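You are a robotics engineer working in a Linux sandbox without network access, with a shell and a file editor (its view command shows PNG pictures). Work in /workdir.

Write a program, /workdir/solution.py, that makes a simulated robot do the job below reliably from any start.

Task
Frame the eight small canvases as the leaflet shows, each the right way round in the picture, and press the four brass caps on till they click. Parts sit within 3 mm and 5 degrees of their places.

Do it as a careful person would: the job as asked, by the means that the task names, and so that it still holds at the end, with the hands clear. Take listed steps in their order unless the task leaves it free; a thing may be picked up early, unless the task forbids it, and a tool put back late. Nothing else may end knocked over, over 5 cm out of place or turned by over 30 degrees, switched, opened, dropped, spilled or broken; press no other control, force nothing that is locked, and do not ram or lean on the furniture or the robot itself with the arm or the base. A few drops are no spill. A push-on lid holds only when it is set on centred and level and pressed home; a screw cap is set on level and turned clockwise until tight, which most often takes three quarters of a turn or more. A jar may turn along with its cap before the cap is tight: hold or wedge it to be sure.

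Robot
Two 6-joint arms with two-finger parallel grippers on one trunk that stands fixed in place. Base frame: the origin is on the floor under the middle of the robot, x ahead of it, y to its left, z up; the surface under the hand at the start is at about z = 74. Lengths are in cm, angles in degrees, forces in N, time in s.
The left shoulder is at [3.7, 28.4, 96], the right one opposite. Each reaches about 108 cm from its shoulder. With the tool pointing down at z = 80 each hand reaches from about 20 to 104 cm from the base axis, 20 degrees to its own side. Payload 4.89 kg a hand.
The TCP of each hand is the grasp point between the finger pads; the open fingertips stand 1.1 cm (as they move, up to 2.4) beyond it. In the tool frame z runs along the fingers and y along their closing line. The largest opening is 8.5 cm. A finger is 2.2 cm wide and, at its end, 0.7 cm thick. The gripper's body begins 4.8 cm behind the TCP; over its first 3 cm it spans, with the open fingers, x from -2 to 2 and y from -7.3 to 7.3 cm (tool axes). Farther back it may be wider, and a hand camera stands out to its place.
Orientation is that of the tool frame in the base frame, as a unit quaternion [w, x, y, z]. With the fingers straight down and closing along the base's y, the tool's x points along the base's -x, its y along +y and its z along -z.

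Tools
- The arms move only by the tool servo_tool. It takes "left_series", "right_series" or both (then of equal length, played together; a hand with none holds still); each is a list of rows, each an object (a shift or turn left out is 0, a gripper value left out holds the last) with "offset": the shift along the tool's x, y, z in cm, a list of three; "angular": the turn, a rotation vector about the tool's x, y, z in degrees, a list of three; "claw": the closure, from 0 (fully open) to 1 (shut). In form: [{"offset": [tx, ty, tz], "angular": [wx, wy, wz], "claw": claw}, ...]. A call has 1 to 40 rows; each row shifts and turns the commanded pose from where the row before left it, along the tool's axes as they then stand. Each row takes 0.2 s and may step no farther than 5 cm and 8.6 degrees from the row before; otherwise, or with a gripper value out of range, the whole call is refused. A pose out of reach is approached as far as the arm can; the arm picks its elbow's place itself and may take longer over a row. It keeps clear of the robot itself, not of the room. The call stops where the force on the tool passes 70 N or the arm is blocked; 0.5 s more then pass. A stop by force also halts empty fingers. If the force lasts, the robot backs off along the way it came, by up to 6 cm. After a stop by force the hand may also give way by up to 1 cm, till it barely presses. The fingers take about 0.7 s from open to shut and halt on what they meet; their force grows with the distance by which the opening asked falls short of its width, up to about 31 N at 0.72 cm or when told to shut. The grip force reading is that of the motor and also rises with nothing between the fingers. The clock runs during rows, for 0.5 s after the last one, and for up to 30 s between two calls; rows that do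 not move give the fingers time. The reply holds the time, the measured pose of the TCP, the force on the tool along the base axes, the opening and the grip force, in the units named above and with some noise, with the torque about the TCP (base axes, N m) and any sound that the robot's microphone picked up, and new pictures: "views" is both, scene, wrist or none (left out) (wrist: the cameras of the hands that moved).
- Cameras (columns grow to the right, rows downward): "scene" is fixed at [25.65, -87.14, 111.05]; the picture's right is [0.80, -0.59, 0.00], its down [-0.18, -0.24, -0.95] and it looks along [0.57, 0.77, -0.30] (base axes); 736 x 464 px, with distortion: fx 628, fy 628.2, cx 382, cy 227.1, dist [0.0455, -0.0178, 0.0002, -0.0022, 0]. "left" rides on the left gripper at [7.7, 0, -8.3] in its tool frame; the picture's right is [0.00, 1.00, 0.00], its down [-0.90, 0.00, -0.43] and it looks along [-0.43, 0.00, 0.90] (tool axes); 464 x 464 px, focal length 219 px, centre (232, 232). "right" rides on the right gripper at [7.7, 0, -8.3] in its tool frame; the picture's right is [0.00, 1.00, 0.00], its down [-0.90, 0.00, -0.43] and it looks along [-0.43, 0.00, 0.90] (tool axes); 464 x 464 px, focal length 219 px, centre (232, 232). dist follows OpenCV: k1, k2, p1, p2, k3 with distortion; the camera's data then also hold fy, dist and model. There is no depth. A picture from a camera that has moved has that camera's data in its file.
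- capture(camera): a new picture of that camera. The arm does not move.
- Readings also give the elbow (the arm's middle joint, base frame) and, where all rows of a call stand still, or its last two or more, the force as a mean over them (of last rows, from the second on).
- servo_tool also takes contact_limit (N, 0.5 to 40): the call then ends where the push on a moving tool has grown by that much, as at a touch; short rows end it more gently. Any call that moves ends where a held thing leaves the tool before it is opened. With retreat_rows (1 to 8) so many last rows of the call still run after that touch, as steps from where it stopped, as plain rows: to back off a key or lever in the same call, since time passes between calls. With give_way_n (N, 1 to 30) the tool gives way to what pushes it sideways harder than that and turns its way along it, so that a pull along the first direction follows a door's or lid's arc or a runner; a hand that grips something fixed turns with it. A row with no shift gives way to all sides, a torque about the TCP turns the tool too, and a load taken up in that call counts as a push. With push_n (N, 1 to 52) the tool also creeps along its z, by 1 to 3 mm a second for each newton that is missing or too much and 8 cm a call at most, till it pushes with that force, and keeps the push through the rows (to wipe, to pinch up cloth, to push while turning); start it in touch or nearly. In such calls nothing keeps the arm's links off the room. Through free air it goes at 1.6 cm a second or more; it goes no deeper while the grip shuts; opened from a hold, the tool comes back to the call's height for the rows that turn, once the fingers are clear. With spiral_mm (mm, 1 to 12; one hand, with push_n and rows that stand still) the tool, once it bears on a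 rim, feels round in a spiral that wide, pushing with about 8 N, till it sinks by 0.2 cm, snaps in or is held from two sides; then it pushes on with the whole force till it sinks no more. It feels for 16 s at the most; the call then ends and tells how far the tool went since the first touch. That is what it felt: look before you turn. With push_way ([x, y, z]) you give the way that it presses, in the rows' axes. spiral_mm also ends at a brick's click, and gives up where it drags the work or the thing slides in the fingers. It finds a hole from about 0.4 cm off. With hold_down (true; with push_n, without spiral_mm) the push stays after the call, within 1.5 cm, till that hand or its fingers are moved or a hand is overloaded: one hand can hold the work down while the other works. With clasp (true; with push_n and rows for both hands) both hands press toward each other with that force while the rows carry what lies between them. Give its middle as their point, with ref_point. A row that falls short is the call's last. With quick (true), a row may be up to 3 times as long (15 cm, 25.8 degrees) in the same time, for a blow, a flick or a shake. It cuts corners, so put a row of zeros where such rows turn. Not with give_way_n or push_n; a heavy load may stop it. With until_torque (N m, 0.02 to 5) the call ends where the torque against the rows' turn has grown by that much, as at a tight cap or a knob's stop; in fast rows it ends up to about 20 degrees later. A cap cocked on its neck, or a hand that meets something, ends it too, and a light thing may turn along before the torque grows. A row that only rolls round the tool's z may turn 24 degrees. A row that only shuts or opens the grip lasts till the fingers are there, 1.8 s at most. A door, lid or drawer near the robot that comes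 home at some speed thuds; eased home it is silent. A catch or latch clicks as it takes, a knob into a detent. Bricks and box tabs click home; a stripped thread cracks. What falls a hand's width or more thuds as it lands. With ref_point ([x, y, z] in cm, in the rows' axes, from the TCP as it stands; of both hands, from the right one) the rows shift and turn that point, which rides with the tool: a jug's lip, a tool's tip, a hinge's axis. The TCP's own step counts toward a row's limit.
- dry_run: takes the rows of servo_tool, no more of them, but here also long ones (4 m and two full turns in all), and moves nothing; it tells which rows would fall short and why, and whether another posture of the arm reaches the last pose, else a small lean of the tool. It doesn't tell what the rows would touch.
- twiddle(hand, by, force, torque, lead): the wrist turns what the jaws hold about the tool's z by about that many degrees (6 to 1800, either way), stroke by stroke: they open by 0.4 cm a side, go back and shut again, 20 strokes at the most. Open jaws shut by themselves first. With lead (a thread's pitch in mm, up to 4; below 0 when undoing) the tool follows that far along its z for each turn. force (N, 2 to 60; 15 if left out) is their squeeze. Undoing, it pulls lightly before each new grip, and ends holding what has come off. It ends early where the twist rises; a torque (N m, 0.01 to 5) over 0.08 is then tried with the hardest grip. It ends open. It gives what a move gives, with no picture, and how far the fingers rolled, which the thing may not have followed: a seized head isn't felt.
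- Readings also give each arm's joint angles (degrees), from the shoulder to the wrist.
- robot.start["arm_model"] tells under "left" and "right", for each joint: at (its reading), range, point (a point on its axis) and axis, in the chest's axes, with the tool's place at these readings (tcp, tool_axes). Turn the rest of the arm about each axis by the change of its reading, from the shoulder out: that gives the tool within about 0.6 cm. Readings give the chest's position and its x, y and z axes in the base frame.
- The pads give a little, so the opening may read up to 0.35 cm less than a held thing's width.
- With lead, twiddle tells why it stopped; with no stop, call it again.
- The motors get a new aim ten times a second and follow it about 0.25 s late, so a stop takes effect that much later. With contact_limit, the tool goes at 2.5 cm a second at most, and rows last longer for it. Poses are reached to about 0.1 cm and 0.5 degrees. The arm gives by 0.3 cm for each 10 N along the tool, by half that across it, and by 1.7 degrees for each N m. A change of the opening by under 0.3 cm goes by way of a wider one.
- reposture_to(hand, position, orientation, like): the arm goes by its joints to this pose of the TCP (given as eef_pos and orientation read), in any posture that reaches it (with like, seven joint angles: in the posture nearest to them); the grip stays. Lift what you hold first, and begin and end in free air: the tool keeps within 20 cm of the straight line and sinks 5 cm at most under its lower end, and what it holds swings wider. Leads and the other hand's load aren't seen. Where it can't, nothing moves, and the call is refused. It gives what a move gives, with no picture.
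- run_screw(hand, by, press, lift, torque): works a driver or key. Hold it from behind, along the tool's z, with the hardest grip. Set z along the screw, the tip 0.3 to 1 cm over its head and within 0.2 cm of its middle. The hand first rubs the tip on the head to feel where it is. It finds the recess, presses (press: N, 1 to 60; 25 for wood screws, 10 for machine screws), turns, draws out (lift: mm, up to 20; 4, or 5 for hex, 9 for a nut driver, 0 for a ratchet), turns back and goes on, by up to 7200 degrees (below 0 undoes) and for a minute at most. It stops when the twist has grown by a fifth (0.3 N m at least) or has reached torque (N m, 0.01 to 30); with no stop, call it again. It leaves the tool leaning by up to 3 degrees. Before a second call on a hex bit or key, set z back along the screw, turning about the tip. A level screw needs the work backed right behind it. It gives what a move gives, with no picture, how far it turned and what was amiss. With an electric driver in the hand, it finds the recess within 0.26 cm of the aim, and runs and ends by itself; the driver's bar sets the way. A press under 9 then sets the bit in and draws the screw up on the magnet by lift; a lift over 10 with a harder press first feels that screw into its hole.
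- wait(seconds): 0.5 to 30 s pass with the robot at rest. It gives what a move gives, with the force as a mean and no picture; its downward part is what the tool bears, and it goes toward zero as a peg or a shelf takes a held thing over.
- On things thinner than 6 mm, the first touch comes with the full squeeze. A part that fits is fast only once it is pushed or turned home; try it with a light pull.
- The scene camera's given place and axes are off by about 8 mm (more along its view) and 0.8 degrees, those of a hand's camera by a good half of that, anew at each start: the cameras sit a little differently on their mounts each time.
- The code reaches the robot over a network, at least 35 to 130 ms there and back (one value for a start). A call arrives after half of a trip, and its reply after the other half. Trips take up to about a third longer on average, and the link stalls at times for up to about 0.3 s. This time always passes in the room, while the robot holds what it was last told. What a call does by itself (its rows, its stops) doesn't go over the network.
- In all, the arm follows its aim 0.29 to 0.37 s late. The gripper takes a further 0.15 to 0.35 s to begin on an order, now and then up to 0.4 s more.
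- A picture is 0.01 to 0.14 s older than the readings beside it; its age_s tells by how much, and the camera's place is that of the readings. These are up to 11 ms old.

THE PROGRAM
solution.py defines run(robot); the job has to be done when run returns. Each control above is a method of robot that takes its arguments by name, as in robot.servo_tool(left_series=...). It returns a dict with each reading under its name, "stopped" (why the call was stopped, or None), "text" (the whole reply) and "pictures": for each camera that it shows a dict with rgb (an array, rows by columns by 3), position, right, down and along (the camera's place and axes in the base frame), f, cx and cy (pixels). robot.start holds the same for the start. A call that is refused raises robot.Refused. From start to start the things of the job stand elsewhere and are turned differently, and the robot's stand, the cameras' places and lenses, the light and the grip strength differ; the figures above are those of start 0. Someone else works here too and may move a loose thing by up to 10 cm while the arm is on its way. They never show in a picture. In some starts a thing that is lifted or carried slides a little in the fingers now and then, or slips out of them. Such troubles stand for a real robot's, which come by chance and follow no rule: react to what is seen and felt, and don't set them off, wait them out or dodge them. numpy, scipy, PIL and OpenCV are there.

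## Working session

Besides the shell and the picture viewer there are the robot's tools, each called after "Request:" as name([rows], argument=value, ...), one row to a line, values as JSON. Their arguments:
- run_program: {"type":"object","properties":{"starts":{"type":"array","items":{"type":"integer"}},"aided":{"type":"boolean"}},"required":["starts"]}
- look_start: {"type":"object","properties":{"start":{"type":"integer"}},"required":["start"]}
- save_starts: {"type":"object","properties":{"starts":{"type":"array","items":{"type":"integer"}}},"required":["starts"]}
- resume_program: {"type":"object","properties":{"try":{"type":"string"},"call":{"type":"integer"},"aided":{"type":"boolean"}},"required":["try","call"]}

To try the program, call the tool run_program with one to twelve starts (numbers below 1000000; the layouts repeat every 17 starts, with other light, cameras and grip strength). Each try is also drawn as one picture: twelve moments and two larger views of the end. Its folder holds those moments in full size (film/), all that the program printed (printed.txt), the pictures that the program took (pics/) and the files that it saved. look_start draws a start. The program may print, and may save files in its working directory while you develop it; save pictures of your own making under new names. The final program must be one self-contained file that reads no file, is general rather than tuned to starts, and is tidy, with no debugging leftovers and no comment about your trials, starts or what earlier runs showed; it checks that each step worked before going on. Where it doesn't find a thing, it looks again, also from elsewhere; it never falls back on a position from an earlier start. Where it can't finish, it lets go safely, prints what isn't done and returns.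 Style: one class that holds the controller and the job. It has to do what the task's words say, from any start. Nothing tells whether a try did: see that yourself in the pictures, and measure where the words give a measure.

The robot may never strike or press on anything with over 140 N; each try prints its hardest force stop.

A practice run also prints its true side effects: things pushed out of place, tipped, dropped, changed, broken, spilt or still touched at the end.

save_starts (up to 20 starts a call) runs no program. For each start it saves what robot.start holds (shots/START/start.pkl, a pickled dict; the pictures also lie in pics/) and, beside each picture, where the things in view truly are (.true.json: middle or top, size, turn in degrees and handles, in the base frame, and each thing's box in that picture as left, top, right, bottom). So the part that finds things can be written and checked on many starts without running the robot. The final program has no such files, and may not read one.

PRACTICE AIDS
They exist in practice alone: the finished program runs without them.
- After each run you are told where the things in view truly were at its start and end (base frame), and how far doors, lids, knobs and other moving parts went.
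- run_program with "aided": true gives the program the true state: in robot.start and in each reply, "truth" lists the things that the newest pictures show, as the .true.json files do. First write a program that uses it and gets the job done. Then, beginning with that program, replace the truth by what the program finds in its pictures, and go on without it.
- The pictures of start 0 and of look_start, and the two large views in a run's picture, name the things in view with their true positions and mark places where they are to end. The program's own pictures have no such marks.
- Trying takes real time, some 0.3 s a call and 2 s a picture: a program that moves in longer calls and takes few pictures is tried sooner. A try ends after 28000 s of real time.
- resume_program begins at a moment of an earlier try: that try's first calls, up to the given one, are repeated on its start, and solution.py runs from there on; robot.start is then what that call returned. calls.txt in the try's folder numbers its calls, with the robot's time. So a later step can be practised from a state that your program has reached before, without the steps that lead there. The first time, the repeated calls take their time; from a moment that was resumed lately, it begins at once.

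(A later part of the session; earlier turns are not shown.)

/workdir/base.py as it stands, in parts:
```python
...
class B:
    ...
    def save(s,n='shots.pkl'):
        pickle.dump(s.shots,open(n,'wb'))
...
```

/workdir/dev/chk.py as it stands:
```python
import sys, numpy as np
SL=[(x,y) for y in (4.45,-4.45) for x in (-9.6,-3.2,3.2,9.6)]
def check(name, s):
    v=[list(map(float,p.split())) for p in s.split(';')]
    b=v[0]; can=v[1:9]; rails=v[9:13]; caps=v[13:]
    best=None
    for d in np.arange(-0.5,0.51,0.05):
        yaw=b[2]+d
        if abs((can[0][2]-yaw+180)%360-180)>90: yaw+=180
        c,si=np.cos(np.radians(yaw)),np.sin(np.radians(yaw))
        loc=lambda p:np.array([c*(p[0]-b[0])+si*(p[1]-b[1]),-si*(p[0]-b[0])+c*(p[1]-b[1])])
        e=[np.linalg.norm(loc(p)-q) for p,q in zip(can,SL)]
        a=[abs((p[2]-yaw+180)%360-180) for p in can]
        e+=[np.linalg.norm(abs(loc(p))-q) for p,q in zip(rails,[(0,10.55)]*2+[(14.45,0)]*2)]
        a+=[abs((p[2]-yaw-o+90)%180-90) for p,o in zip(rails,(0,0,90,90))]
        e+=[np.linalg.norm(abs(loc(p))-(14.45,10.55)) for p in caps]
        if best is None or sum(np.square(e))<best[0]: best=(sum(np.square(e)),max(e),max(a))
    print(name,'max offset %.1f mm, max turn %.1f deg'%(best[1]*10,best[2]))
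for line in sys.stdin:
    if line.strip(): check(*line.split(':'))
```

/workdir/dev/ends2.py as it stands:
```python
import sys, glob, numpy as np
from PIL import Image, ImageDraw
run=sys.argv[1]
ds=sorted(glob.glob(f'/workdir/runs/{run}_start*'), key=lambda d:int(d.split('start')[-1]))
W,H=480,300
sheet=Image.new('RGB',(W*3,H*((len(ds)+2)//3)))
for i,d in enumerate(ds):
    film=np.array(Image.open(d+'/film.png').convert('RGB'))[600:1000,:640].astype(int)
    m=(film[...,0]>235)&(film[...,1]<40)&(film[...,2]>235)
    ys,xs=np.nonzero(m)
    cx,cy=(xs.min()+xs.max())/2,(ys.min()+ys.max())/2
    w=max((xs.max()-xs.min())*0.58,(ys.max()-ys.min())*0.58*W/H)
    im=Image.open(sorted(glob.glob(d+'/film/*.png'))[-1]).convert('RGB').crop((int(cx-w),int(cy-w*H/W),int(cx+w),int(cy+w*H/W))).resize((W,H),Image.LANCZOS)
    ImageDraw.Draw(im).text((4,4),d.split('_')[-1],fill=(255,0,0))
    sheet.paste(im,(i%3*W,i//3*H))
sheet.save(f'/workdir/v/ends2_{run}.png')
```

Request:
run_program(starts=[83,84,85,86,87,88,89,90,91,92,93,94])

```text
start 83: the program ran to its end; ended at 681 s after 333 calls; force stops 0; side effects: none; picture: runs/040_start83/film.png
truly, at the start (base frame, cm): backing board middle [81.0, -5.0, 76.2], turned -90.0 degrees; blue mini canvas middle [83.8, 48.2, 74.8], turned 173.0 degrees; yellow mini canvas middle [71.6, 17.1, 74.8], turned 116.0 degrees; orange mini canvas middle [94.4, 30.2, 74.8], turned -154.0 degrees; purple mini canvas middle [85.8, 21.2, 74.8], turned 84.0 degrees; teal mini canvas middle [98.9, 7.5, 74.8], turned 37.0 degrees; green mini canvas middle [71.6, 42.3, 74.8], turned 131.0 degrees; brown mini canvas middle [70.9, 25.6, 74.8], turned 98.0 degrees; red mini canvas middle [81.8, 30.7, 74.8], turned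 -90.0 degrees; long frame rail middle [88.2, -24.8, 75.2], turned 3.0 degrees; long frame rail middle [79.5, -32.0, 75.2], turned 8.0 degrees; short frame rail middle [75.1, -38.7, 75.2], turned -5.0 degrees; short frame rail middle [75.7, -44.4, 75.2], turned 6.0 degrees; corner cap middle [96.5, -41.7, 74.8], turned 29.0 degrees; corner cap middle [90.0, -52.6, 74.8], turned 142.0 degrees; corner cap middle [102.7, -33.8, 74.8], turned 122.0 degrees
truly, at the end (base frame, cm): backing board middle [75.9, -5.2, 76.2], turned -89.0 degrees; blue mini canvas middle [80.2, 4.5, 75.9], turned -89.0 degrees; yellow mini canvas middle [80.4, -2.0, 75.9], turned -89.0 degrees; orange mini canvas middle [80.4, -8.4, 75.9], turned -89.0 degrees; purple mini canvas middle [80.5, -14.7, 75.9], turned -89.0 degrees; teal mini canvas middle [71.4, 4.3, 75.9], turned -90.0 degrees; green mini canvas middle [71.5, -2.1, 75.9], turned -89.0 degrees; brown mini canvas middle [71.6, -8.5, 75.9], turned -89.0 degrees; red mini canvas middle [71.6, -14.9, 75.9], turned -89.0 degrees; long frame rail middle [86.6, -5.1, 76.3], turned 91.0 degrees; long frame rail middle [65.3, -5.3, 76.3], turned 91.0 degrees; short frame rail middle [75.8, 9.2, 76.3], turned 1.0 degrees; short frame rail middle [76.1, -19.7, 76.3], turned 1.0 degrees; corner cap middle [86.7, -19.5, 78.4], turned 41.0 degrees; corner cap middle [65.6, -19.8, 78.4], turned 168.0 degrees; corner cap middle [65.2, 9.1, 78.4], turned 158.0 degrees
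The picture is framed and all four caps clicked.

start 84: the program ran to its end; ended at 757 s after 357 calls; force stops 0; side effects: none; picture: runs/040_start84/film.png
truly, at the start (base frame, cm): backing board middle [80.5, 1.7, 76.2], turned -167.0 degrees; blue mini canvas middle [96.3, 50.3, 74.8], turned 57.0 degrees; yellow mini canvas middle [66.3, 23.0, 74.8], turned -4.0 degrees; orange mini canvas middle [96.2, 37.1, 74.8], turned 101.0 degrees; purple mini canvas middle [76.6, 25.9, 74.8], turned 64.0 degrees; teal mini canvas middle [92.8, 26.4, 74.8], turned -155.0 degrees; green mini canvas middle [81.0, 45.2, 74.8], turned 70.0 degrees; brown mini canvas middle [70.2, 41.7, 74.8], turned -61.0 degrees; red mini canvas middle [82.0, 34.9, 74.8], turned -85.0 degrees; long frame rail middle [83.9, -18.1, 75.2], turned -179.0 degrees; long frame rail middle [82.0, -22.5, 75.2], turned -1.0 degrees; short frame rail middle [76.6, -27.0, 75.2], turned 2.0 degrees; short frame rail middle [81.6, -45.4, 75.2], turned -54.0 degrees; corner cap middle [96.2, -30.5, 74.8], turned -97.0 degrees; corner cap middle [94.3, -46.2, 74.8], turned -66.0 degrees; corner cap middle [101.4, -26.1, 74.8], turned -119.0 degrees
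truly, at the end (base frame, cm): backing board middle [79.0, -13.6, 76.2], turned -178.0 degrees; blue mini canvas middle [88.8, -17.6, 75.9], turned -178.0 degrees; yellow mini canvas middle [82.4, -17.9, 75.9], turned -178.0 degrees; orange mini canvas middle [76.0, -18.1, 75.9], turned -178.0 degrees; purple mini canvas middle [69.5, -18.4, 75.9], turned -178.0 degrees; teal mini canvas middle [88.3, -8.7, 75.9], turned -178.0 degrees; green mini canvas middle [81.9, -9.0, 75.9], turned -178.0 degrees; brown mini canvas middle [75.6, -9.3, 75.9], turned -178.0 degrees; red mini canvas middle [69.3, -9.5, 75.9], turned -178.0 degrees; long frame rail middle [79.3, -24.1, 76.3], turned -178.0 degrees; long frame rail middle [78.6, -3.0, 76.3], turned 2.0 degrees; short frame rail middle [64.5, -14.1, 76.3], turned 92.0 degrees; short frame rail middle [93.5, -13.0, 76.3], turned 92.0 degrees; corner cap middle [65.0, -24.7, 78.4], turned -94.0 degrees; corner cap middle [64.1, -3.7, 78.4], turned -29.0 degrees; corner cap middle [93.8, -23.6, 78.4], turned -117.0 degrees
The picture is framed and all four caps clicked.

start 85: the program ran to its end; ended at 733 s after 374 calls; force stops 0; side effects: none; picture: runs/040_start85/film.png
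truly, at the start (base frame, cm): backing board middle [81.3, -1.7, 76.2], turned -88.0 degrees; blue mini canvas middle [76.7, 50.5, 74.8], turned -102.0 degrees; yellow mini canvas middle [70.0, 21.1, 74.8], turned -154.0 degrees; orange mini canvas middle [92.0, 33.7, 74.8], turned 83.0 degrees; purple mini canvas middle [82.1, 18.7, 74.8], turned 86.0 degrees; teal mini canvas middle [93.6, 23.0, 74.8], turned -74.0 degrees; green mini canvas middle [66.3, 50.7, 74.8], turned -116.0 degrees; brown mini canvas middle [77.9, 41.0, 74.8], turned -63.0 degrees; red mini canvas middle [81.2, 30.7, 74.8], turned -99.0 degrees; long frame rail middle [82.0, -22.1, 75.2], turned 2.0 degrees; long frame rail middle [80.8, -28.0, 75.2], turned -1.0 degrees; short frame rail middle [77.5, -35.0, 75.2], turned -5.0 degrees; short frame rail middle [73.4, -46.7, 75.2], turned -141.0 degrees; corner cap middle [92.7, -31.9, 74.8], turned -74.0 degrees; corner cap middle [88.1, -42.2, 74.8], turned -53.0 degrees; corner cap middle [109.0, -34.3, 74.8], turned 73.0 degrees
truly, at the end (base frame, cm): backing board middle [76.6, -1.6, 76.2], turned -92.0 degrees; blue mini canvas middle [81.3, 8.0, 75.9], turned -92.0 degrees; yellow mini canvas middle [81.2, 1.4, 75.9], turned -92.0 degrees; orange mini canvas middle [81.0, -4.9, 75.9], turned -92.0 degrees; purple mini canvas middle [80.7, -11.2, 75.9], turned -92.0 degrees; teal mini canvas middle [72.4, 8.2, 75.9], turned -91.0 degrees; green mini canvas middle [72.2, 1.7, 75.9], turned -92.0 degrees; brown mini canvas middle [72.0, -4.7, 75.9], turned -92.0 degrees; red mini canvas middle [71.8, -11.0, 75.9], turned -92.0 degrees; long frame rail middle [66.0, -1.2, 76.3], turned 88.0 degrees; long frame rail middle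 [87.2, -1.9, 76.3], turned 88.0 degrees; short frame rail middle [77.0, 13.0, 76.3], turned -2.0 degrees; short frame rail middle [76.2, -16.1, 76.3], turned 178.0 degrees; corner cap middle [86.8, -16.3, 78.4], turned -65.0 degrees; corner cap middle [66.5, 13.2, 78.4], turned -15.0 degrees; corner cap middle [87.6, 12.6, 78.4], turned 123.0 degrees
purple: it slipped out of the fingers
brown: it slipped out of the fingers
The picture is framed and all four caps clicked.

start 86: the program ran to its end; ended at 778 s after 377 calls; force stops 0; side effects: none; picture: runs/040_start86/film.png
truly, at the start (base frame, cm): backing board middle [84.3, -4.0, 76.2], turned -154.0 degrees; blue mini canvas middle [80.8, 34.4, 74.8], turned -95.0 degrees; yellow mini canvas middle [69.5, 17.5, 74.8], turned 87.0 degrees; orange mini canvas middle [92.7, 35.4, 74.8], turned -88.0 degrees; purple mini canvas middle [79.5, 18.5, 74.8], turned 78.0 degrees; teal mini canvas middle [94.3, 20.8, 74.8], turned -89.0 degrees; green mini canvas middle [78.6, 47.7, 74.8], turned -159.0 degrees; brown mini canvas middle [66.8, 27.1, 74.8], turned 49.0 degrees; red mini canvas middle [84.1, 27.0, 74.8], turned -97.0 degrees; long frame rail middle [86.4, -24.6, 75.2], turned -1.0 degrees; long frame rail middle [87.5, -29.6, 75.2], turned -3.0 degrees; short frame rail middle [76.7, -37.7, 75.2], turned 2.0 degrees; short frame rail middle [77.3, -51.5, 75.2], turned -47.0 degrees; corner cap middle [95.2, -35.1, 74.8], turned -80.0 degrees; corner cap middle [90.2, -44.4, 74.8], turned 52.0 degrees; corner cap middle [94.6, -39.5, 74.8], turned -7.0 degrees
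truly, at the end (base frame, cm): backing board middle [79.3, -9.7, 76.2], turned -179.0 degrees; blue mini canvas middle [88.9, -14.1, 75.9], turned -179.0 degrees; yellow mini canvas middle [82.5, -14.2, 75.9], turned -179.0 degrees; orange mini canvas middle [76.1, -14.1, 75.9], turned -179.0 degrees; purple mini canvas middle [69.7, -14.2, 75.9], turned -179.0 degrees; teal mini canvas middle [88.9, -5.1, 75.9], turned -180.0 degrees; green mini canvas middle [82.5, -5.1, 75.9], turned -180.0 degrees; brown mini canvas middle [76.1, -5.2, 75.9], turned -180.0 degrees; red mini canvas middle [69.7, -5.3, 75.9], turned -179.0 degrees; long frame rail middle [79.4, -20.3, 76.3], turned 1.0 degrees; long frame rail middle [79.2, 0.9, 76.3], turned 1.0 degrees; short frame rail middle [93.8, -9.5, 76.3], turned 91.0 degrees; short frame rail middle [64.8, -9.8, 76.3], turned 91.0 degrees; corner cap middle [65.0, -20.4, 78.4], turned -77.0 degrees; corner cap middle [64.8, 0.7, 78.4], turned 91.0 degrees; corner cap middle [93.9, -20.1, 78.4], turned 2.0 degrees
The picture is framed and all four caps clicked.

start 87: the program ran to its end; ended at 708 s after 332 calls; force stops 0; side effects: none; picture: runs/040_start87/film.png
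truly, at the start (base frame, cm): backing board middle [78.6, 3.0, 76.2], turned -13.0 degrees; blue mini canvas middle [79.0, 45.0, 74.8], turned 116.0 degrees; yellow mini canvas middle [70.3, 26.3, 74.8], turned 106.0 degrees; orange mini canvas middle [95.3, 36.6, 74.8], turned -178.0 degrees; purple mini canvas middle [81.2, 24.8, 74.8], turned 75.0 degrees; teal mini canvas middle [95.9, 24.2, 74.8], turned -116.0 degrees; green mini canvas middle [68.8, 52.3, 74.8], turned 28.0 degrees; brown mini canvas middle [68.4, 38.0, 74.8], turned -48.0 degrees; red mini canvas middle [86.0, 33.7, 74.8], turned -82.0 degrees; long frame rail middle [80.2, -16.8, 75.2], turned -9.0 degrees; long frame rail middle [79.5, -25.8, 75.2], turned -10.0 degrees; short frame rail middle [75.0, -33.5, 75.2], turned 0.0 degrees; short frame rail middle [72.3, -49.6, 75.2], turned -48.0 degrees; corner cap middle [86.6, -42.0, 74.8], turned -160.0 degrees; corner cap middle [84.1, -48.5, 74.8], turned 70.0 degrees; corner cap middle [92.3, -40.2, 74.8], turned 115.0 degrees
truly, at the end (base frame, cm): backing board middle [78.7, 3.0, 76.2], turned -13.0 degrees; blue mini canvas middle [70.3, 9.5, 75.9], turned -13.0 degrees; yellow mini canvas middle [76.6, 8.1, 75.9], turned -13.0 degrees; orange mini canvas middle [82.9, 6.7, 75.9], turned -13.0 degrees; purple mini canvas middle [89.2, 5.2, 75.9], turned -13.0 degrees; teal mini canvas middle [68.3, 0.7, 75.9], turned -13.0 degrees; green mini canvas middle [74.7, -0.6, 75.9], turned -13.0 degrees; brown mini canvas middle [80.8, -2.1, 75.9], turned -13.0 degrees; red mini canvas middle [87.1, -3.5, 75.9], turned -13.0 degrees; long frame rail middle [76.4, -7.4, 76.3], turned -13.0 degrees; long frame rail middle [81.1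, 13.3, 76.3], turned -13.0 degrees; short frame rail middle [92.9, -0.2, 76.3], turned 77.0 degrees; short frame rail middle [64.6, 6.1, 76.3], turned 77.0 degrees; corner cap middle [67.0, 16.5, 78.4], turned -116.0 degrees; corner cap middle [90.5, -10.5, 78.4], turned 97.0 degrees; corner cap middle [62.3, -4.1, 78.4], turned 149.0 degrees
short rail: it slipped out of the fingers
The picture is framed and all four caps clicked.

start 88: the program ran to its end; ended at 756 s after 376 calls; force stops 0; side effects: none; picture: runs/040_start88/film.png
truly, at the start (base frame, cm): backing board middle [83.0, 14.6, 76.2], turned -92.0 degrees; blue mini canvas middle [91.6, 60.9, 74.8], turned -75.0 degrees; yellow mini canvas middle [65.0, 41.3, 74.8], turned -155.0 degrees; orange mini canvas middle [91.6, 49.3, 74.8], turned -60.0 degrees; purple mini canvas middle [77.1, 37.4, 74.8], turned 88.0 degrees; teal mini canvas middle [95.3, 38.9, 74.8], turned 116.0 degrees; green mini canvas middle [71.5, 66.1, 74.8], turned -36.0 degrees; brown mini canvas middle [68.9, 54.1, 74.8], turned 85.0 degrees; red mini canvas middle [79.9, 44.5, 74.8], turned -85.0 degrees; long frame rail middle [86.6, -6.8, 75.2], turned 3.0 degrees; long frame rail middle [79.6, -14.3, 75.2], turned -1.0 degrees; short frame rail middle [76.5, -18.5, 75.2], turned 1.0 degrees; short frame rail middle [73.4, -25.9, 75.2], turned 3.0 degrees; corner cap middle [92.7, -19.2, 74.8], turned -88.0 degrees; corner cap middle [90.8, -24.0, 74.8], turned -109.0 degrees; corner cap middle [105.9, -19.3, 74.8], turned -104.0 degrees
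truly, at the end (base frame, cm): backing board middle [76.2, 12.0, 76.2], turned -87.0 degrees; blue mini canvas middle [80.1, 21.8, 75.9], turned -87.0 degrees; yellow mini canvas middle [80.5, 15.4, 75.9], turned -87.0 degrees; orange mini canvas middle [80.8, 9.0, 75.9], turned -87.0 degrees; purple mini canvas middle [81.2, 2.6, 75.9], turned -87.0 degrees; teal mini canvas middle [71.2, 21.4, 75.9], turned -87.0 degrees; green mini canvas middle [71.6, 14.9, 75.9], turned -87.0 degrees; brown mini canvas middle [72.0, 8.5, 75.9], turned -87.0 degrees; red mini canvas middle [72.2, 2.1, 75.9], turned -87.0 degrees; long frame rail middle [65.6, 11.4, 76.3], turned 93.0 degrees; long frame rail middle [86.8, 12.6, 76.3], turned -87.0 degrees; short frame rail middle [77.0, -2.5, 76.3], turned 3.0 degrees; short frame rail middle [75.3, 26.4, 76.3], turned 3.0 degrees; corner cap middle [66.5, -3.0, 78.4], turned -76.0 degrees; corner cap middle [64.9, 25.8, 78.4], turned -68.0 degrees; corner cap middle [85.9, 27.0, 78.4], turned -76.0 degrees
The picture is framed and all four caps clicked.

start 89: the program ran to its end; ended at 720 s after 365 calls; force stops 0; side effects: none; picture: runs/040_start89/film.png
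truly, at the start (base frame, cm): backing board middle [80.9, 4.6, 76.2], turned -22.0 degrees; blue mini canvas middle [81.8, 50.5, 74.8], turned 166.0 degrees; yellow mini canvas middle [70.4, 29.1, 74.8], turned 99.0 degrees; orange mini canvas middle [93.9, 38.5, 74.8], turned -38.0 degrees; purple mini canvas middle [81.3, 27.5, 74.8], turned 75.0 degrees; teal mini canvas middle [91.7, 26.2, 74.8], turned -80.0 degrees; green mini canvas middle [68.8, 52.4, 74.8], turned 101.0 degrees; brown mini canvas middle [69.0, 42.9, 74.8], turned -27.0 degrees; red mini canvas middle [81.4, 38.4, 74.8], turned -68.0 degrees; long frame rail middle [79.5, -16.6, 75.2], turned 6.0 degrees; long frame rail middle [82.9, -22.7, 75.2], turned 1.0 degrees; short frame rail middle [77.6, -28.4, 75.2], turned -3.0 degrees; short frame rail middle [88.4, -43.7, 75.2], turned -173.0 degrees; corner cap middle [97.9, -17.7, 74.8], turned -50.0 degrees; corner cap middle [81.8, -37.2, 74.8], turned 62.0 degrees; corner cap middle [102.0, -28.6, 74.8], turned 111.0 degrees
truly, at the end (base frame, cm): backing board middle [79.7, -13.2, 76.2], turned -2.0 degrees; blue mini canvas middle [70.3, -8.4, 75.9], turned -2.0 degrees; yellow mini canvas middle [76.6, -8.6, 75.9], turned -3.0 degrees; orange mini canvas middle [83.0, -8.7, 75.9], turned -2.0 degrees; purple mini canvas middle [89.3, -8.9, 75.9], turned -2.0 degrees; teal mini canvas middle [69.9, -17.3, 75.9], turned -2.0 degrees; green mini canvas middle [76.4, -17.4, 75.9], turned -2.0 degrees; brown mini canvas middle [82.8, -17.6, 75.9], turned -2.0 degrees; red mini canvas middle [89.2, -17.8, 75.9], turned -2.0 degrees; long frame rail middle [79.3, -23.6, 76.3], turned -2.0 degrees; long frame rail middle [79.9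, -2.5, 76.3], turned -2.0 degrees; short frame rail middle [94.2, -13.5, 76.3], turned 88.0 degrees; short frame rail middle [65.2, -12.7, 76.3], turned -92.0 degrees; corner cap middle [64.9, -23.3, 78.4], turned -51.0 degrees; corner cap middle [93.8, -24.1, 78.4], turned 69.0 degrees; corner cap middle [65.5, -2.2, 78.4], turned 131.0 degrees
yellow: it slipped out of the fingers
The picture is framed and all four caps clicked.

start 90: the program ran to its end; ended at 693 s after 353 calls; force stops 0; side effects: none; picture: runs/040_start90/film.png
truly, at the start (base frame, cm): backing board middle [84.5, -4.5, 76.2], turned -17.0 degrees; blue mini canvas middle [80.1, 51.5, 74.8], turned 46.0 degrees; yellow mini canvas middle [65.3, 21.8, 74.8], turned -99.0 degrees; orange mini canvas middle [90.8, 44.1, 74.8], turned 65.0 degrees; purple mini canvas middle [75.4, 18.0, 74.8], turned -92.0 degrees; teal mini canvas middle [99.0, 17.0, 74.8], turned -116.0 degrees; green mini canvas middle [68.4, 49.7, 74.8], turned 87.0 degrees; brown mini canvas middle [68.3, 31.8, 74.8], turned 73.0 degrees; red mini canvas middle [88.1, 25.5, 74.8], turned 17.0 degrees; long frame rail middle [84.6, -52.6, 75.2], turned -174.0 degrees; long frame rail middle [83.9, -26.7, 75.2], turned -5.0 degrees; short frame rail middle [81.7, -33.7, 75.2], turned -6.0 degrees; short frame rail middle [76.1, -43.6, 75.2], turned -1.0 degrees; corner cap middle [96.1, -38.9, 74.8], turned -122.0 degrees; corner cap middle [97.4, -34.6, 74.8], turned -68.0 degrees; corner cap middle [104.8, -32.7, 74.8], turned 104.0 degrees
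truly, at the end (base frame, cm): backing board middle [79.8, -10.3, 76.2], turned -5.0 degrees; blue mini canvas middle [70.5, -5.1, 75.9], turned -5.0 degrees; yellow mini canvas middle [77.0, -5.6, 75.9], turned -5.0 degrees; orange mini canvas middle [83.3, -6.1, 75.9], turned -5.0 degrees; purple mini canvas middle [89.7, -6.5, 75.9], turned -5.0 degrees; teal mini canvas middle [69.8, -13.9, 75.9], turned -5.0 degrees; green mini canvas middle [76.3, -14.4, 75.9], turned -5.0 degrees; brown mini canvas middle [82.6, -14.9, 75.9], turned -5.0 degrees; red mini canvas middle [88.9, -15.4, 75.9], turned -4.0 degrees; long frame rail middle [79.0, -20.8, 76.3], turned 175.0 degrees; long frame rail middle [80.5, 0.3, 76.3], turned -5.0 degrees; short frame rail middle [65.3, -9.1, 76.3], turned 85.0 degrees; short frame rail middle [94.2, -11.3, 76.3], turned 86.0 degrees; corner cap middle [66.2, 1.4, 78.4], turned -92.0 degrees; corner cap middle [64.5, -19.6, 78.4], turned -57.0 degrees; corner cap middle [95.0, -0.9, 78.4], turned 125.0 degrees
The picture is framed and all four caps clicked.

start 91: the program ran to its end; ended at 696 s after 344 calls; force stops 0; side effects: none; picture: runs/040_start91/film.png
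truly, at the start (base frame, cm): backing board middle [78.3, 0.6, 76.2], turned 93.0 degrees; blue mini canvas middle [92.9, 49.6, 74.8], turned 44.0 degrees; yellow mini canvas middle [69.0, 24.4, 74.8], turned 94.0 degrees; orange mini canvas middle [94.6, 31.6, 74.8], turned 132.0 degrees; purple mini canvas middle [79.5, 23.7, 74.8], turned 86.0 degrees; teal mini canvas middle [93.5, 22.2, 74.8], turned -82.0 degrees; green mini canvas middle [69.6, 47.0, 74.8], turned -140.0 degrees; brown mini canvas middle [73.3, 36.6, 74.8], turned 97.0 degrees; red mini canvas middle [82.3, 34.7, 74.8], turned -171.0 degrees; long frame rail middle [80.3, -21.0, 75.2], turned -2.0 degrees; long frame rail middle [85.9, -27.9, 75.2], turned 2.0 degrees; short frame rail middle [74.8, -33.0, 75.2], turned -2.0 degrees; short frame rail middle [78.5, -49.1, 75.2], turned 5.0 degrees; corner cap middle [85.6, -39.3, 74.8], turned -66.0 degrees; corner cap middle [101.6, -41.8, 74.8], turned -122.0 degrees; corner cap middle [89.4, -32.7, 74.8], turned -111.0 degrees
truly, at the end (base frame, cm): backing board middle [76.4, -1.9, 76.2], turned 90.0 degrees; blue mini canvas middle [80.9, 7.8, 75.9], turned -90.0 degrees; yellow mini canvas middle [80.8, 1.4, 75.9], turned -90.0 degrees; orange mini canvas middle [80.9, -5.1, 75.9], turned -90.0 degrees; purple mini canvas middle [80.9, -11.5, 75.9], turned -90.0 degrees; teal mini canvas middle [71.9, 7.8, 75.9], turned -90.0 degrees; green mini canvas middle [71.9, 1.2, 75.9], turned -90.0 degrees; brown mini canvas middle [72.0, -5.1, 75.9], turned -90.0 degrees; red mini canvas middle [71.9, -11.5, 75.9], turned -90.0 degrees; long frame rail middle [87.0, -2.0, 76.3], turned 90.0 degrees; long frame rail middle [65.8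, -2.0, 76.3], turned 90.0 degrees; short frame rail middle [76.3, -16.4, 76.3], turned 0.0 degrees; short frame rail middle [76.4, 12.6, 76.3], turned 0.0 degrees; corner cap middle [65.8, -16.3, 78.4], turned -49.0 degrees; corner cap middle [65.8, 12.6, 78.4], turned -81.0 degrees; corner cap middle [86.9, -16.3, 78.4], turned -97.0 degrees
The picture is framed and all four caps clicked.

start 92: the program ran to its end; ended at 724 s after 353 calls; force stops 0; side effects: none; picture: runs/040_start92/film.png
truly, at the start (base frame, cm): backing board middle [82.5, 12.1, 76.2], turned 174.0 degrees; blue mini canvas middle [83.7, 56.3, 74.8], turned 78.0 degrees; yellow mini canvas middle [66.7, 30.3, 74.8], turned 86.0 degrees; orange mini canvas middle [102.1, 41.9, 74.8], turned -116.0 degrees; purple mini canvas middle [81.2, 30.3, 74.8], turned 91.0 degrees; teal mini canvas middle [90.7, 31.5, 74.8], turned -89.0 degrees; green mini canvas middle [69.8, 49.9, 74.8], turned -96.0 degrees; brown mini canvas middle [69.7, 40.0, 74.8], turned 107.0 degrees; red mini canvas middle [81.2, 44.8, 74.8], turned 122.0 degrees; long frame rail middle [83.2, -12.1, 75.2], turned 1.0 degrees; long frame rail middle [80.0, -17.3, 75.2], turned 4.0 degrees; short frame rail middle [80.3, -23.6, 75.2], turned 2.0 degrees; short frame rail middle [79.1, -39.0, 75.2], turned -98.0 degrees; corner cap middle [99.3, -23.9, 74.8], turned -106.0 degrees; corner cap middle [93.1, -38.0, 74.8], turned 131.0 degrees; corner cap middle [94.6, -30.2, 74.8], turned -153.0 degrees
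truly, at the end (base frame, cm): backing board middle [79.5, -13.2, 76.2], turned 180.0 degrees; blue mini canvas middle [70.0, -8.6, 75.9], turned 0.0 degrees; yellow mini canvas middle [76.4, -8.7, 75.9], turned 0.0 degrees; orange mini canvas middle [82.7, -8.8, 75.9], turned 1.0 degrees; purple mini canvas middle [89.1, -8.8, 75.9], turned 0.0 degrees; teal mini canvas middle [69.9, -17.5, 75.9], turned 0.0 degrees; green mini canvas middle [76.3, -17.6, 75.9], turned -1.0 degrees; brown mini canvas middle [82.7, -17.6, 75.9], turned 0.0 degrees; red mini canvas middle [89.1, -17.7, 75.9], turned 0.0 degrees; long frame rail middle [79.5, -23.7, 76.3], turned -1.0 degrees; long frame rail middle [79.6, -2.6, 76.3], turned 0.0 degrees; short frame rail middle [65.1, -13.0, 76.3], turned 89.0 degrees; short frame rail middle [94.0, -13.3, 76.3], turned 90.0 degrees; corner cap middle [65.0, -23.6, 78.4], turned -107.0 degrees; corner cap middle [94.0, -2.8, 78.4], turned 156.0 degrees; corner cap middle [65.1, -2.5, 78.4], turned -130.0 degrees
The picture is framed and all four caps clicked.

start 93: the program ran to its end; ended at 871 s after 421 calls; force stops 0; side effects: none; picture: runs/040_start93/film.png
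truly, at the start (base frame, cm): backing board middle [83.3, -2.2, 76.2], turned -94.0 degrees; blue mini canvas middle [81.6, 41.7, 74.8], turned 75.0 degrees; yellow mini canvas middle [69.8, 22.5, 74.8], turned 86.0 degrees; orange mini canvas middle [94.2, 31.5, 74.8], turned -55.0 degrees; purple mini canvas middle [80.7, 18.5, 74.8], turned 90.0 degrees; teal mini canvas middle [97.3, 18.8, 74.8], turned -93.0 degrees; green mini canvas middle [71.3, 39.6, 74.8], turned -9.0 degrees; brown mini canvas middle [67.1, 29.6, 74.8], turned 91.0 degrees; red mini canvas middle [80.4, 30.5, 74.8], turned 150.0 degrees; long frame rail middle [82.0, -21.5, 75.2], turned 1.0 degrees; long frame rail middle [81.1, -27.0, 75.2], turned 0.0 degrees; short frame rail middle [78.1, -34.0, 75.2], turned 7.0 degrees; short frame rail middle [86.1, -50.2, 75.2], turned 8.0 degrees; corner cap middle [99.7, -25.7, 74.8], turned -89.0 degrees; corner cap middle [96.3, -36.7, 74.8], turned 0.0 degrees; corner cap middle [107.2, -36.1, 74.8], turned -180.0 degrees
truly, at the end (base frame, cm): backing board middle [76.5, -2.6, 76.2], turned -90.0 degrees; blue mini canvas middle [81.0, 7.0, 75.9], turned -90.0 degrees; yellow mini canvas middle [81.0, 0.6, 75.9], turned -90.0 degrees; orange mini canvas middle [80.9, -5.9, 75.9], turned -90.0 degrees; purple mini canvas middle [80.8, -12.2, 75.9], turned -90.0 degrees; teal mini canvas middle [72.1, 7.0, 75.9], turned -90.0 degrees; green mini canvas middle [72.0, 0.5, 75.9], turned -90.0 degrees; brown mini canvas middle [72.1, -5.9, 75.9], turned -90.0 degrees; red mini canvas middle [72.0, -12.3, 75.9], turned -90.0 degrees; long frame rail middle [87.1, -2.7, 76.3], turned 90.0 degrees; long frame rail middle [65.9, -2.6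, 76.3], turned 90.0 degrees; short frame rail middle [76.6, 11.9, 76.3], turned 0.0 degrees; short frame rail middle [76.5, -17.1, 76.3], turned 0.0 degrees; corner cap middle [87.1, 11.8, 78.4], turned 58.0 degrees; corner cap middle [65.9, -17.0, 78.4], turned 16.0 degrees; corner cap middle [87.0, -17.1, 78.4], turned -170.0 degrees
purple: it slipped out of the fingers
cap: it slipped out of the fingers
cap: it is not in its place
The picture is framed and all four caps clicked.

start 94: the program ran to its end; ended at 676 s after 339 calls; force stops 0; side effects: none; picture: runs/040_start94/film.png
truly, at the start (base frame, cm): backing board middle [79.8, 13.5, 76.2], turned -88.0 degrees; blue mini canvas middle [93.8, 57.6, 74.8], turned 46.0 degrees; yellow mini canvas middle [69.6, 35.6, 74.8], turned -73.0 degrees; orange mini canvas middle [96.9, 45.7, 74.8], turned 100.0 degrees; purple mini canvas middle [79.4, 37.2, 74.8], turned -5.0 degrees; teal mini canvas middle [95.5, 35.3, 74.8], turned -82.0 degrees; green mini canvas middle [75.0, 68.4, 74.8], turned 31.0 degrees; brown mini canvas middle [69.8, 49.3, 74.8], turned 78.0 degrees; red mini canvas middle [81.3, 49.9, 74.8], turned -59.0 degrees; long frame rail middle [81.1, -6.8, 75.2], turned 1.0 degrees; long frame rail middle [86.9, -11.2, 75.2], turned 0.0 degrees; short frame rail middle [74.7, -16.3, 75.2], turned -3.0 degrees; short frame rail middle [74.2, -34.1, 75.2], turned -83.0 degrees; corner cap middle [89.8, -18.7, 74.8], turned -64.0 degrees; corner cap middle [85.8, -28.3, 74.8], turned 14.0 degrees; corner cap middle [105.3, -9.9, 74.8], turned -158.0 degrees
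truly, at the end (base frame, cm): backing board middle [75.8, 13.4, 76.2], turned -88.0 degrees; blue mini canvas middle [79.9, 23.1, 75.9], turned -88.0 degrees; yellow mini canvas middle [80.1, 16.7, 75.9], turned -88.0 degrees; orange mini canvas middle [80.3, 10.3, 75.9], turned -88.0 degrees; purple mini canvas middle [80.6, 3.9, 75.9], turned -88.0 degrees; teal mini canvas middle [71.1, 22.8, 75.9], turned -88.0 degrees; green mini canvas middle [71.3, 16.4, 75.9], turned -88.0 degrees; brown mini canvas middle [71.5, 10.0, 75.9], turned -88.0 degrees; red mini canvas middle [71.8, 3.6, 75.9], turned -88.0 degrees; long frame rail middle [65.2, 13.0, 76.3], turned 92.0 degrees; long frame rail middle [86.4, 13.7, 76.3], turned -88.0 degrees; short frame rail middle [75.3, 27.9, 76.3], turned 2.0 degrees; short frame rail middle [76.3, -1.1, 76.3], turned 2.0 degrees; corner cap middle [85.9, 28.2, 78.4], turned -122.0 degrees; corner cap middle [65.8, -1.4, 78.4], turned 37.0 degrees; corner cap middle [64.8, 27.5, 78.4], turned -73.0 degrees
blue: it slipped out of the fingers
green: it slipped out of the fingers
The picture is framed and all four caps clicked.
```

```bash
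cd /workdir && python dev/chk.py <<'EOF'
83:75.9 -5.2 -89;80.2 4.5 -89;80.4 -2.0 -89;80.4 -8.4 -89;80.5 -14.7 -89;71.4 4.3 -90;71.5 -2.1 -89;71.6 -8.5 -89;71.6 -14.9 -89;86.6 -5.1 91;65.3 -5.3 91;75.8 9.2 1;76.1 -19.7 1;86.7 -19.5;65.6 -19.8;65.2 9.1
84:79.0 -13.6 -178;88.8 -17.6 -178;82.4 -17.9 -178;76.0 -18.1 -178;69.5 -18.4 -178;88.3 -8.7 -178;81.9 -9.0 -178;75.6 -9.3 -178;69.3 -9.5 -178;79.3 -24.1 -178;78.6 -3.0 2;64.5 -14.1 92;93.5 -13.0 92;65.0 -24.7;64.1 -3.7;93.8 -23.6
85:76.6 -1.6 -92;81.3 8.0 -92;81.2 1.4 -92;81.0 -4.9 -92;80.7 -11.2 -92;72.4 8.2 -91;72.2 1.7 -92;72.0 -4.7 -92;71.8 -11.0 -92;66.0 -1.2 88;87.2 -1.9 88;77.0 13.0 -2;76.2 -16.1 178;86.8 -16.3;66.5 13.2;87.6 12.6
86:79.3 -9.7 -179;88.9 -14.1 -179;82.5 -14.2 -179;76.1 -14.1 -179;69.7 -14.2 -179;88.9 -5.1 -180;82.5 -5.1 -180;76.1 -5.2 -180;69.7 -5.3 -179;79.4 -20.3 1;79.2 0.9 1;93.8 -9.5 91;64.8 -9.8 91;65.0 -20.4;64.8 0.7;93.9 -20.1
87:78.7 3.0 -13;70.3 9.5 -13;76.6 8.1 -13;82.9 6.7 -13;89.2 5.2 -13;68.3 0.7 -13;74.7 -0.6 -13;80.8 -2.1 -13;87.1 -3.5 -13;76.4 -7.4 -13;81.1 13.3 -13;92.9 -0.2 77;64.6 6.1 77;67.0 16.5;90.5 -10.5;62.3 -4.1
88:76.2 12.0 -87;80.1 21.8 -87;80.5 15.4 -87;80.8 9.0 -87;81.2 2.6 -87;71.2 21.4 -87;71.6 14.9 -87;72.0 8.5 -87;72.2 2.1 -87;65.6 11.4 93;86.8 12.6 -87;77.0 -2.5 3;75.3 26.4 3;66.5 -3.0;64.9 25.8;85.9 27.0
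89:79.7 -13.2 -2;70.3 -8.4 -2;76.6 -8.6 -3;83.0 -8.7 -2;89.3 -8.9 -2;69.9 -17.3 -2;76.4 -17.4 -2;82.8 -17.6 -2;89.2 -17.8 -2;79.3 -23.6 -2;79.9 -2.5 -2;94.2 -13.5 88;65.2 -12.7 -92;64.9 -23.3;93.8 -24.1;65.5 -2.2
90:79.8 -10.3 -5;70.5 -5.1 -5;77.0 -5.6 -5;83.3 -6.1 -5;89.7 -6.5 -5;69.8 -13.9 -5;76.3 -14.4 -5;82.6 -14.9 -5;88.9 -15.4 -4;79.0 -20.8 175;80.5 0.3 -5;65.3 -9.1 85;94.2 -11.3 86;66.2 1.4;64.5 -19.6;95.0 -0.9
91:76.4 -1.9 90;80.9 7.8 -90;80.8 1.4 -90;80.9 -5.1 -90;80.9 -11.5 -90;71.9 7.8 -90;71.9 1.2 -90;72.0 -5.1 -90;71.9 -11.5 -90;87.0 -2.0 90;65.8 -2.0 90;76.3 -16.4 0;76.4 12.6 0;65.8 -16.3;65.8 12.6;86.9 -16.3
92:79.5 -13.2 180;70.0 -8.6 0;76.4 -8.7 0;82.7 -8.8 1;89.1 -8.8 0;69.9 -17.5 0;76.3 -17.6 -1;82.7 -17.6 0;89.1 -17.7 0;79.5 -23.7 -1;79.6 -2.6 0;65.1 -13.0 89;94.0 -13.3 90;65.0 -23.6;94.0 -2.8;65.1 -2.5
93:76.5 -2.6 -90;81.0 7.0 -90;81.0 0.6 -90;80.9 -5.9 -90;80.8 -12.2 -90;72.1 7.0 -90;72.0 0.5 -90;72.1 -5.9 -90;72.0 -12.3 -90;87.1 -2.7 90;65.9 -2.6 90;76.6 11.9 0;76.5 -17.1 0;87.1 11.8;65.9 -17.0;87.0 -17.1
94:75.8 13.4 -88;79.9 23.1 -88;80.1 16.7 -88;80.3 10.3 -88;80.6 3.9 -88;71.1 22.8 -88;71.3 16.4 -88;71.5 10.0 -88;71.8 3.6 -88;65.2 13.0 92;86.4 13.7 -88;75.3 27.9 2;76.3 -1.1 2;85.9 28.2;65.8 -1.4;64.8 27.5
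EOF
python dev/ends2.py 040; cat runs/039_start*/printed.txt runs/040_start*/printed.txt | sed 's/^\(blue\|yellow\|orange\|purple\|teal\|green\|brown\|red\):/canvas:/' | sort | uniq -c; grep -l slipped runs/039_start*/printed.txt runs/040_start*/printed.txt | wc -l
cmp solution.py runs/040_start94/solution.py && cmp solution.py runs/039_start71/solution.py && echo same; grep -n "open(\|pickle\|truth\|print(\|^import\|^from\|^class " solution.py; grep -n -i "start [0-9]\|debug\|todo\|earlier" solution.py; python -m pyflakes solution.py 2>&1 | head
```

```text
83 max offset 1.6 mm, max turn 0.8 deg
84 max offset 1.4 mm, max turn 0.2 deg
85 max offset 1.6 mm, max turn 0.7 deg
86 max offset 1.3 mm, max turn 0.5 deg
87 max offset 1.6 mm, max turn 0.2 deg
88 max offset 1.1 mm, max turn 0.2 deg
89 max offset 1.8 mm, max turn 1.4 deg
90 max offset 1.5 mm, max turn 0.5 deg
91 max offset 1.2 mm, max turn 0.1 deg
92 max offset 1.0 mm, max turn 1.5 deg
93 max offset 1.3 mm, max turn 0.2 deg
94 max offset 1.3 mm, max turn 0.1 deg
     24 The picture is framed and all four caps clicked.
      7 canvas: it slipped out of the fingers
      2 cap: it is not in its place
      2 cap: it slipped out of the fingers
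      2 long rail: it slipped out of the fingers
      4 short rail: it slipped out of the fingers
      3 short rail: it would not go home
11
same
6:from copy import copy
7:from itertools import product
8:from types import SimpleNamespace
10:import cv2
11:import numpy as np
12:from scipy.spatial import ConvexHull, cKDTree
13:from scipy.spatial.transform import Rotation
785:class Framer:
1790:            print(f'{name}: {trouble}')
1835:        print('Not fitted: ' + ', '.join(missing) if missing else 'The picture is framed and all four caps clicked.')
python3.13: No module named pyflakes
```

View /workdir/v/ends2_040.png

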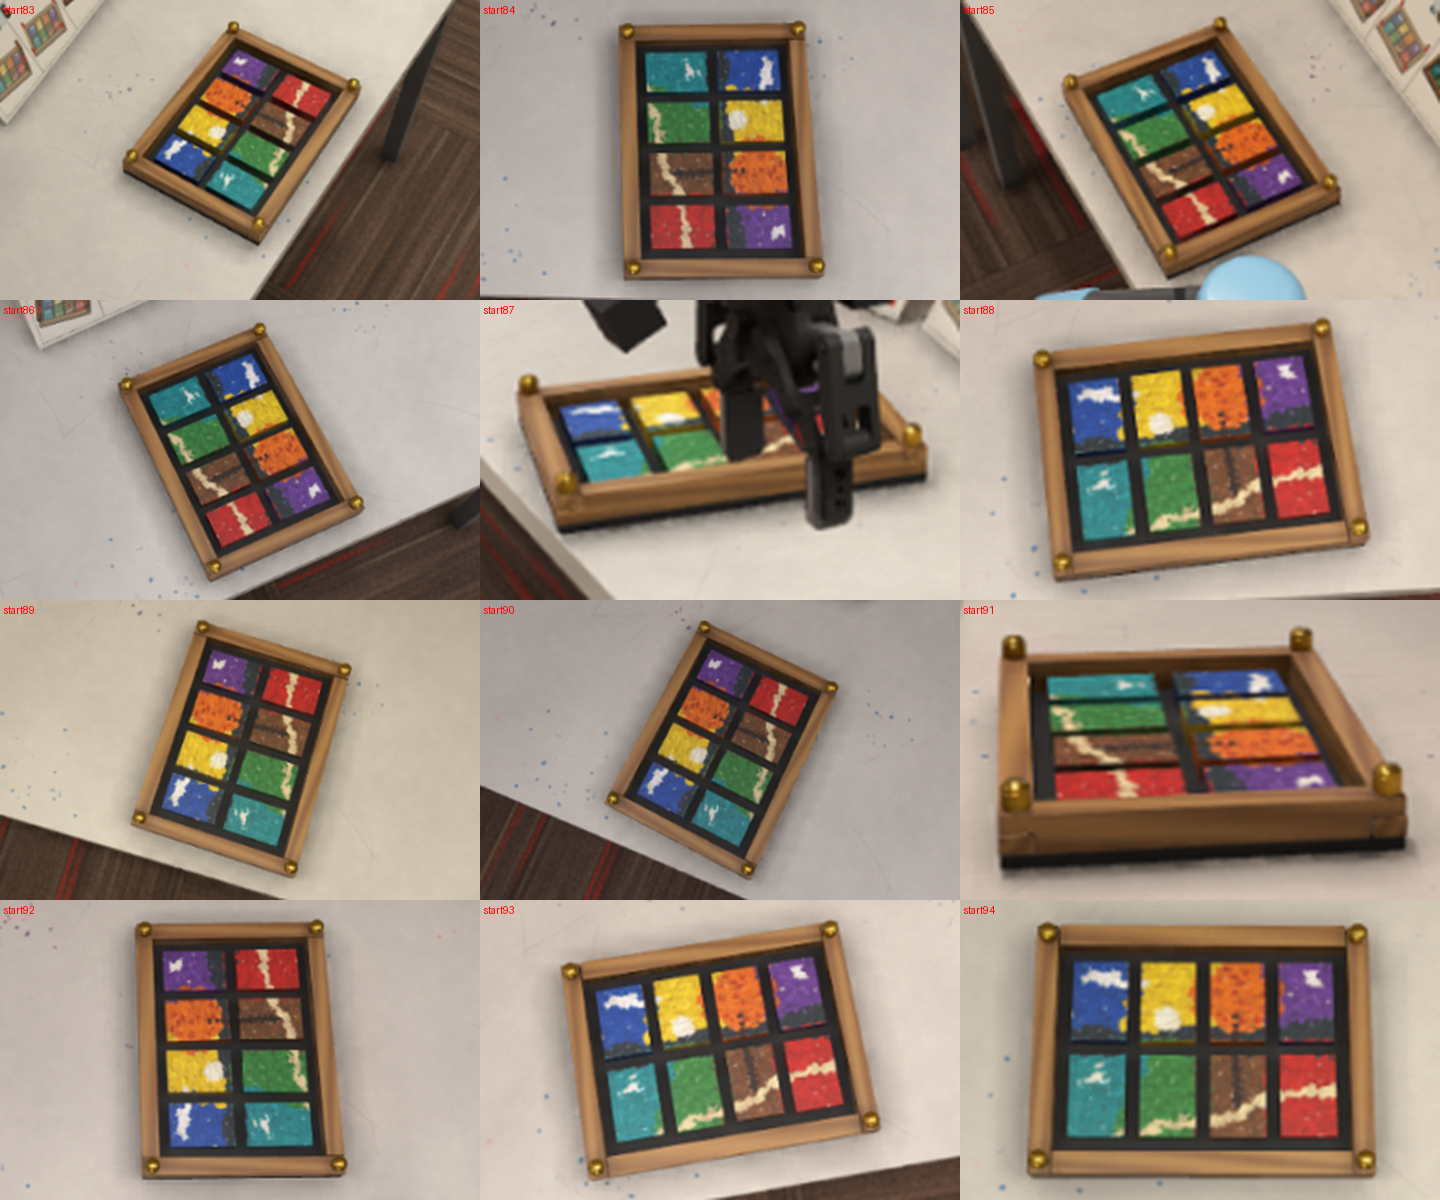

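```bash
cd /workdir && n=$(grep -n "slipped" runs/038_start63/log.txt | tail -1 | cut -d: -f1); tail -n +$((n-4)) runs/038_start63/log.txt | grep -v "     fit" | cut -c1-200 | head -60; python - <<'EOF'
import glob
from PIL import Image
ps=sorted(glob.glob('/workdir/runs/040_start87/pics/*.png'), key=lambda p:int(p.split('/')[-1].split('_')[0]))[-16:]
s=Image.new('RGB',(1200,300))
for i,p in enumerate(ps[3::4]): s.paste(Image.open(p).resize((300,300)),(i*300,0))
s.save('/workdir/v/s87.png')
EOF
```

```text
 629 #324   servo  err [0 0 0 0 0 0] F [.04 -.03 .06] T [-.03 -.03 0] gap 1.68
 633 #326   servo raised it slipped out of the fingers None gap 0.01
 633 #326 TROUBLE RuntimeError('it slipped out of the fingers')
 633 #326 ===== backing off
 635 #328 ===== cap
 635 #328 SEARCH cap (87.18 -11.57 74.00 y16.80 t0.0) TRUE [92.7, -13.7] z74.0 y128.0 t180
 640 #331   rank cap v107 True r0:0.83 r90/90^:0.82 r90/225:0.76 r90/315:0.76
 640 #331 found cap roll 0 (92.84 -13.68 74.00 y-0.04 t0.0) TRUE [92.7, -13.7] z74.0 y128.0 t180
 640 #331 ===== cap
 640 #331 plan cap (103.21 -26.86 74.00 y0.16 t0.0) right (0, 18, 0) place (14.45 10.55 3.39 y0.00 t0.0) spot None 0.3s
 651 #336   servo  err [0 0 0 0 0 0] F [-.10 .04 .28] T [.03 -.01 .01] gap 1.69
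 661 #342   servo c4 left 0.38 err [-.10 .01 -.36 .04 -.07 .01] F [-.30 1.20 -.70] T [.04 .02 .03] gap 1.69 TOUCH
 668 #343   servo p9 s4  err [0 0 0 0 0 0] F [.57 .78 7.02] T [-.03 .04 0] gap 1.69 the right went: [-0.17, -0.21, 0.02] stopped in row 2 (right hand): sank; 
 672 #344   servo c20 left 2.37 err [-.73 -.01 -2.26 -.08 -.26 -.13] F [-.60 -1.00 2.10] T [.03 -.07 .01] gap 1.69 heard: snap TOUCH
 672 #344 let go (14.64 10.42 3.56 y100.18 t1.1)
 677 #347 released cap (86.98 -11.72 77.56 y11.89 t1.1) TRUE [86.9, -11.7] z77.5 y-155.0 t0 board (76.13 2.60 74.00 y-88.29 t0.0)
 677 #347 ===== cap
 677 #347 plan cap (92.84 -13.68 74.00 y-0.04 t0.0) right (0, 24, 0) place (-14.45 10.55 3.39 y0.00 t0.0) spot None 0.4s
 686 #352   servo  err [0 0 0 0 0 0] F [-.17 -.03 -.19] T [.02 -.01 0] gap 1.68
 697 #358   servo c4 left 0.60 err [-.31 0 -.52 -.18 .29 -.23] F [1.10 -.40 -.10] T [-.01 .01 -.03] gap 1.68 TOUCH
 714 #359   servo p9 s4  err [0 0 0 0 0 0] F [-.64 -.76 7.64] T [-.10 .04 -.05] gap 1.68 the right went: [-0.29, 0.14, -0.04]
 722 #364   servo c4 left 0.63 err [-.29 0 -.56 .11 -.14 .46] F [0 1.40 1.20] T [.02 -.01 .04] gap 1.68 TOUCH
 739 #365   servo p9 s4  err [0 0 0 0 0 0] F [-.80 -.27 7.58] T [-.01 .01 -.02] gap 1.68 the right went: [0.13, -0.48, -0.05]
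 747 #370   servo c4 left 0.63 err [-.26 -.08 -.58 .10 0 .06] F [.20 .80 .90] T [0 .02 .01] gap 1.68 TOUCH
 762 #371   servo p9 s4  err [0 0 0 0 0 0] F [-.63 -1.07 7.57] T [.01 .01 -.02] gap 1.68 the right went: [-0.72, -0.43, -0.63] stopped in row 2 (right hand): sank; 
 768 #372   servo c20 left 2.19 err [-.90 -.01 -2.00 0 0 0] F [.40 -1.30 1.90] T [0 .02 -.03] gap 1.68 TOUCH
 768 #372 let go (-13.89 9.91 3.56 y123.69 t0.0)
 772 #375 released cap (85.74 16.69 77.56 y35.08 t0.0) TRUE [85.4, 16.5] z77.5 y166.0 t180 board (76.17 2.56 74.00 y-88.61 t0.0)
 774 #376 TROUBLE RuntimeError('it is not in its place')
 774 #376 ===== backing off
 774 #376 ===== cap
 774 #376 SEARCH cap (85.74 16.69 77.56 y35.08 t0.0) TRUE [85.4, 16.5] z77.5 y166.0 t180
 786 #380   rank cap v121 True r180^:0.53
 786 #380 found cap roll 180 (85.39 16.49 77.47 y-3.63 t0.0) TRUE [85.4, 16.5] z77.5 y166.0 t180
 786 #380 ===== cap
 790 #381 RESCUE cap left cost -30.4 (85.39 16.49 77.47 y-3.63 t0.0) TRUE [85.4, 16.5] z77.5 y166.0 t180
 794 #384   servo  err [0 0 0 0 0 0] F [.29 -.06 -.01] T [0 0 0] gap 1.69
 800 #388   servo c6 left -0.01 err [-.02 .09 .01 -.23 .24 .23] F [-.70 -.20 -.20] T [.03 -.02 -.02] gap 1.64
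 802 #389   servo c2.5 left 0.54 err [.03 .08 -.54 -.23 .24 .23] F [.10 -.40 -.60] T [-.01 -.01 0] gap 1.64 TOUCH
 802 #389 let go (-21.34 8.36 -0.06 y58.32 t0.2)
 807 #392 released cap (83.96 24.09 73.94 y-30.23 t0.2) TRUE [83.9, 24.1] z74.0 y140.0 t180 board (76.14 2.54 74.00 y-88.55 t0.0)
 807 #392 ===== cap
 807 #392 SEARCH cap (84.00 24.00 74.00 y-30.00 t0.0) TRUE [83.9, 24.1] z74.0 y140.0 t180
 812 #395   rank cap v126 True r180:0.76 r90/180:0.75 r90/225:0.73 r90/315:0.72
 812 #395 found cap roll 180 (83.92 24.08 74.00 y-2.22 t0.0) TRUE [83.9, 24.1] z74.0 y140.0 t180
 812 #395 ===== cap
 812 #395 plan cap (83.92 24.08 74.00 y-2.22 t0.0) left tipping place None spot (84.00 42.00 74.00 y0.00 t0.0) 1.6s
 826 #400   servo  err [0 0 0 0 0 0] F [.09 -.12 -.37] T [.01 0 -.03] gap 1.67
 836 #405   servo c2.5 left 0.65 err [.51 .03 -.40 .33 -.11 .07] F [-.30 -.50 -.40] T [-.04 0 -.02] gap 1.67 TOUCH
 836 #405 let go (-39.44 8.73 0.89 y88.95 t83.9)
 840 #408 released cap (83.99 42.03 74.89 y-0.01 t83.9) TRUE [84.7, 43.0] z73.9 y-180.0 t90 board (75.97 2.43 74.00 y-88.95 t0.0)
 840 #408 ===== cap
 840 #408 SEARCH cap (84.00 42.00 74.00 y0.00 t0.0) TRUE [84.7, 43.0] z73.9 y-180.0 t90
 850 #412   rank cap v132 True r90/0:0.93 r90/90:0.72 r90/180:0.71 r90/270:0.65
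 850 #412 found cap roll 90 (84.75 42.97 74.00 y0.58 t0.0) TRUE [84.7, 43.0] z73.9 y-180.0 t90
 850 #412 ===== cap
 850 #412 plan cap (84.75 42.97 74.00 y0.58 t0.0) left tipping place None spot (84.00 42.00 74.00 y0.00 t0.0) 1.1s
 861 #417   servo  err [0 0 0 0 0 0] F [-.08 .08 .07] T [-.03 0 0] gap 1.66
 869 #422   servo c2.5 left 0.70 err [.54 .02 -.45 -.25 .03 -.04] F [.10 .70 .40] T [-.05 -.02 .04] gap 1.66 TOUCH
 869 #422 let go (-39.46 8.72 0.90 y88.93 t84.0)
```

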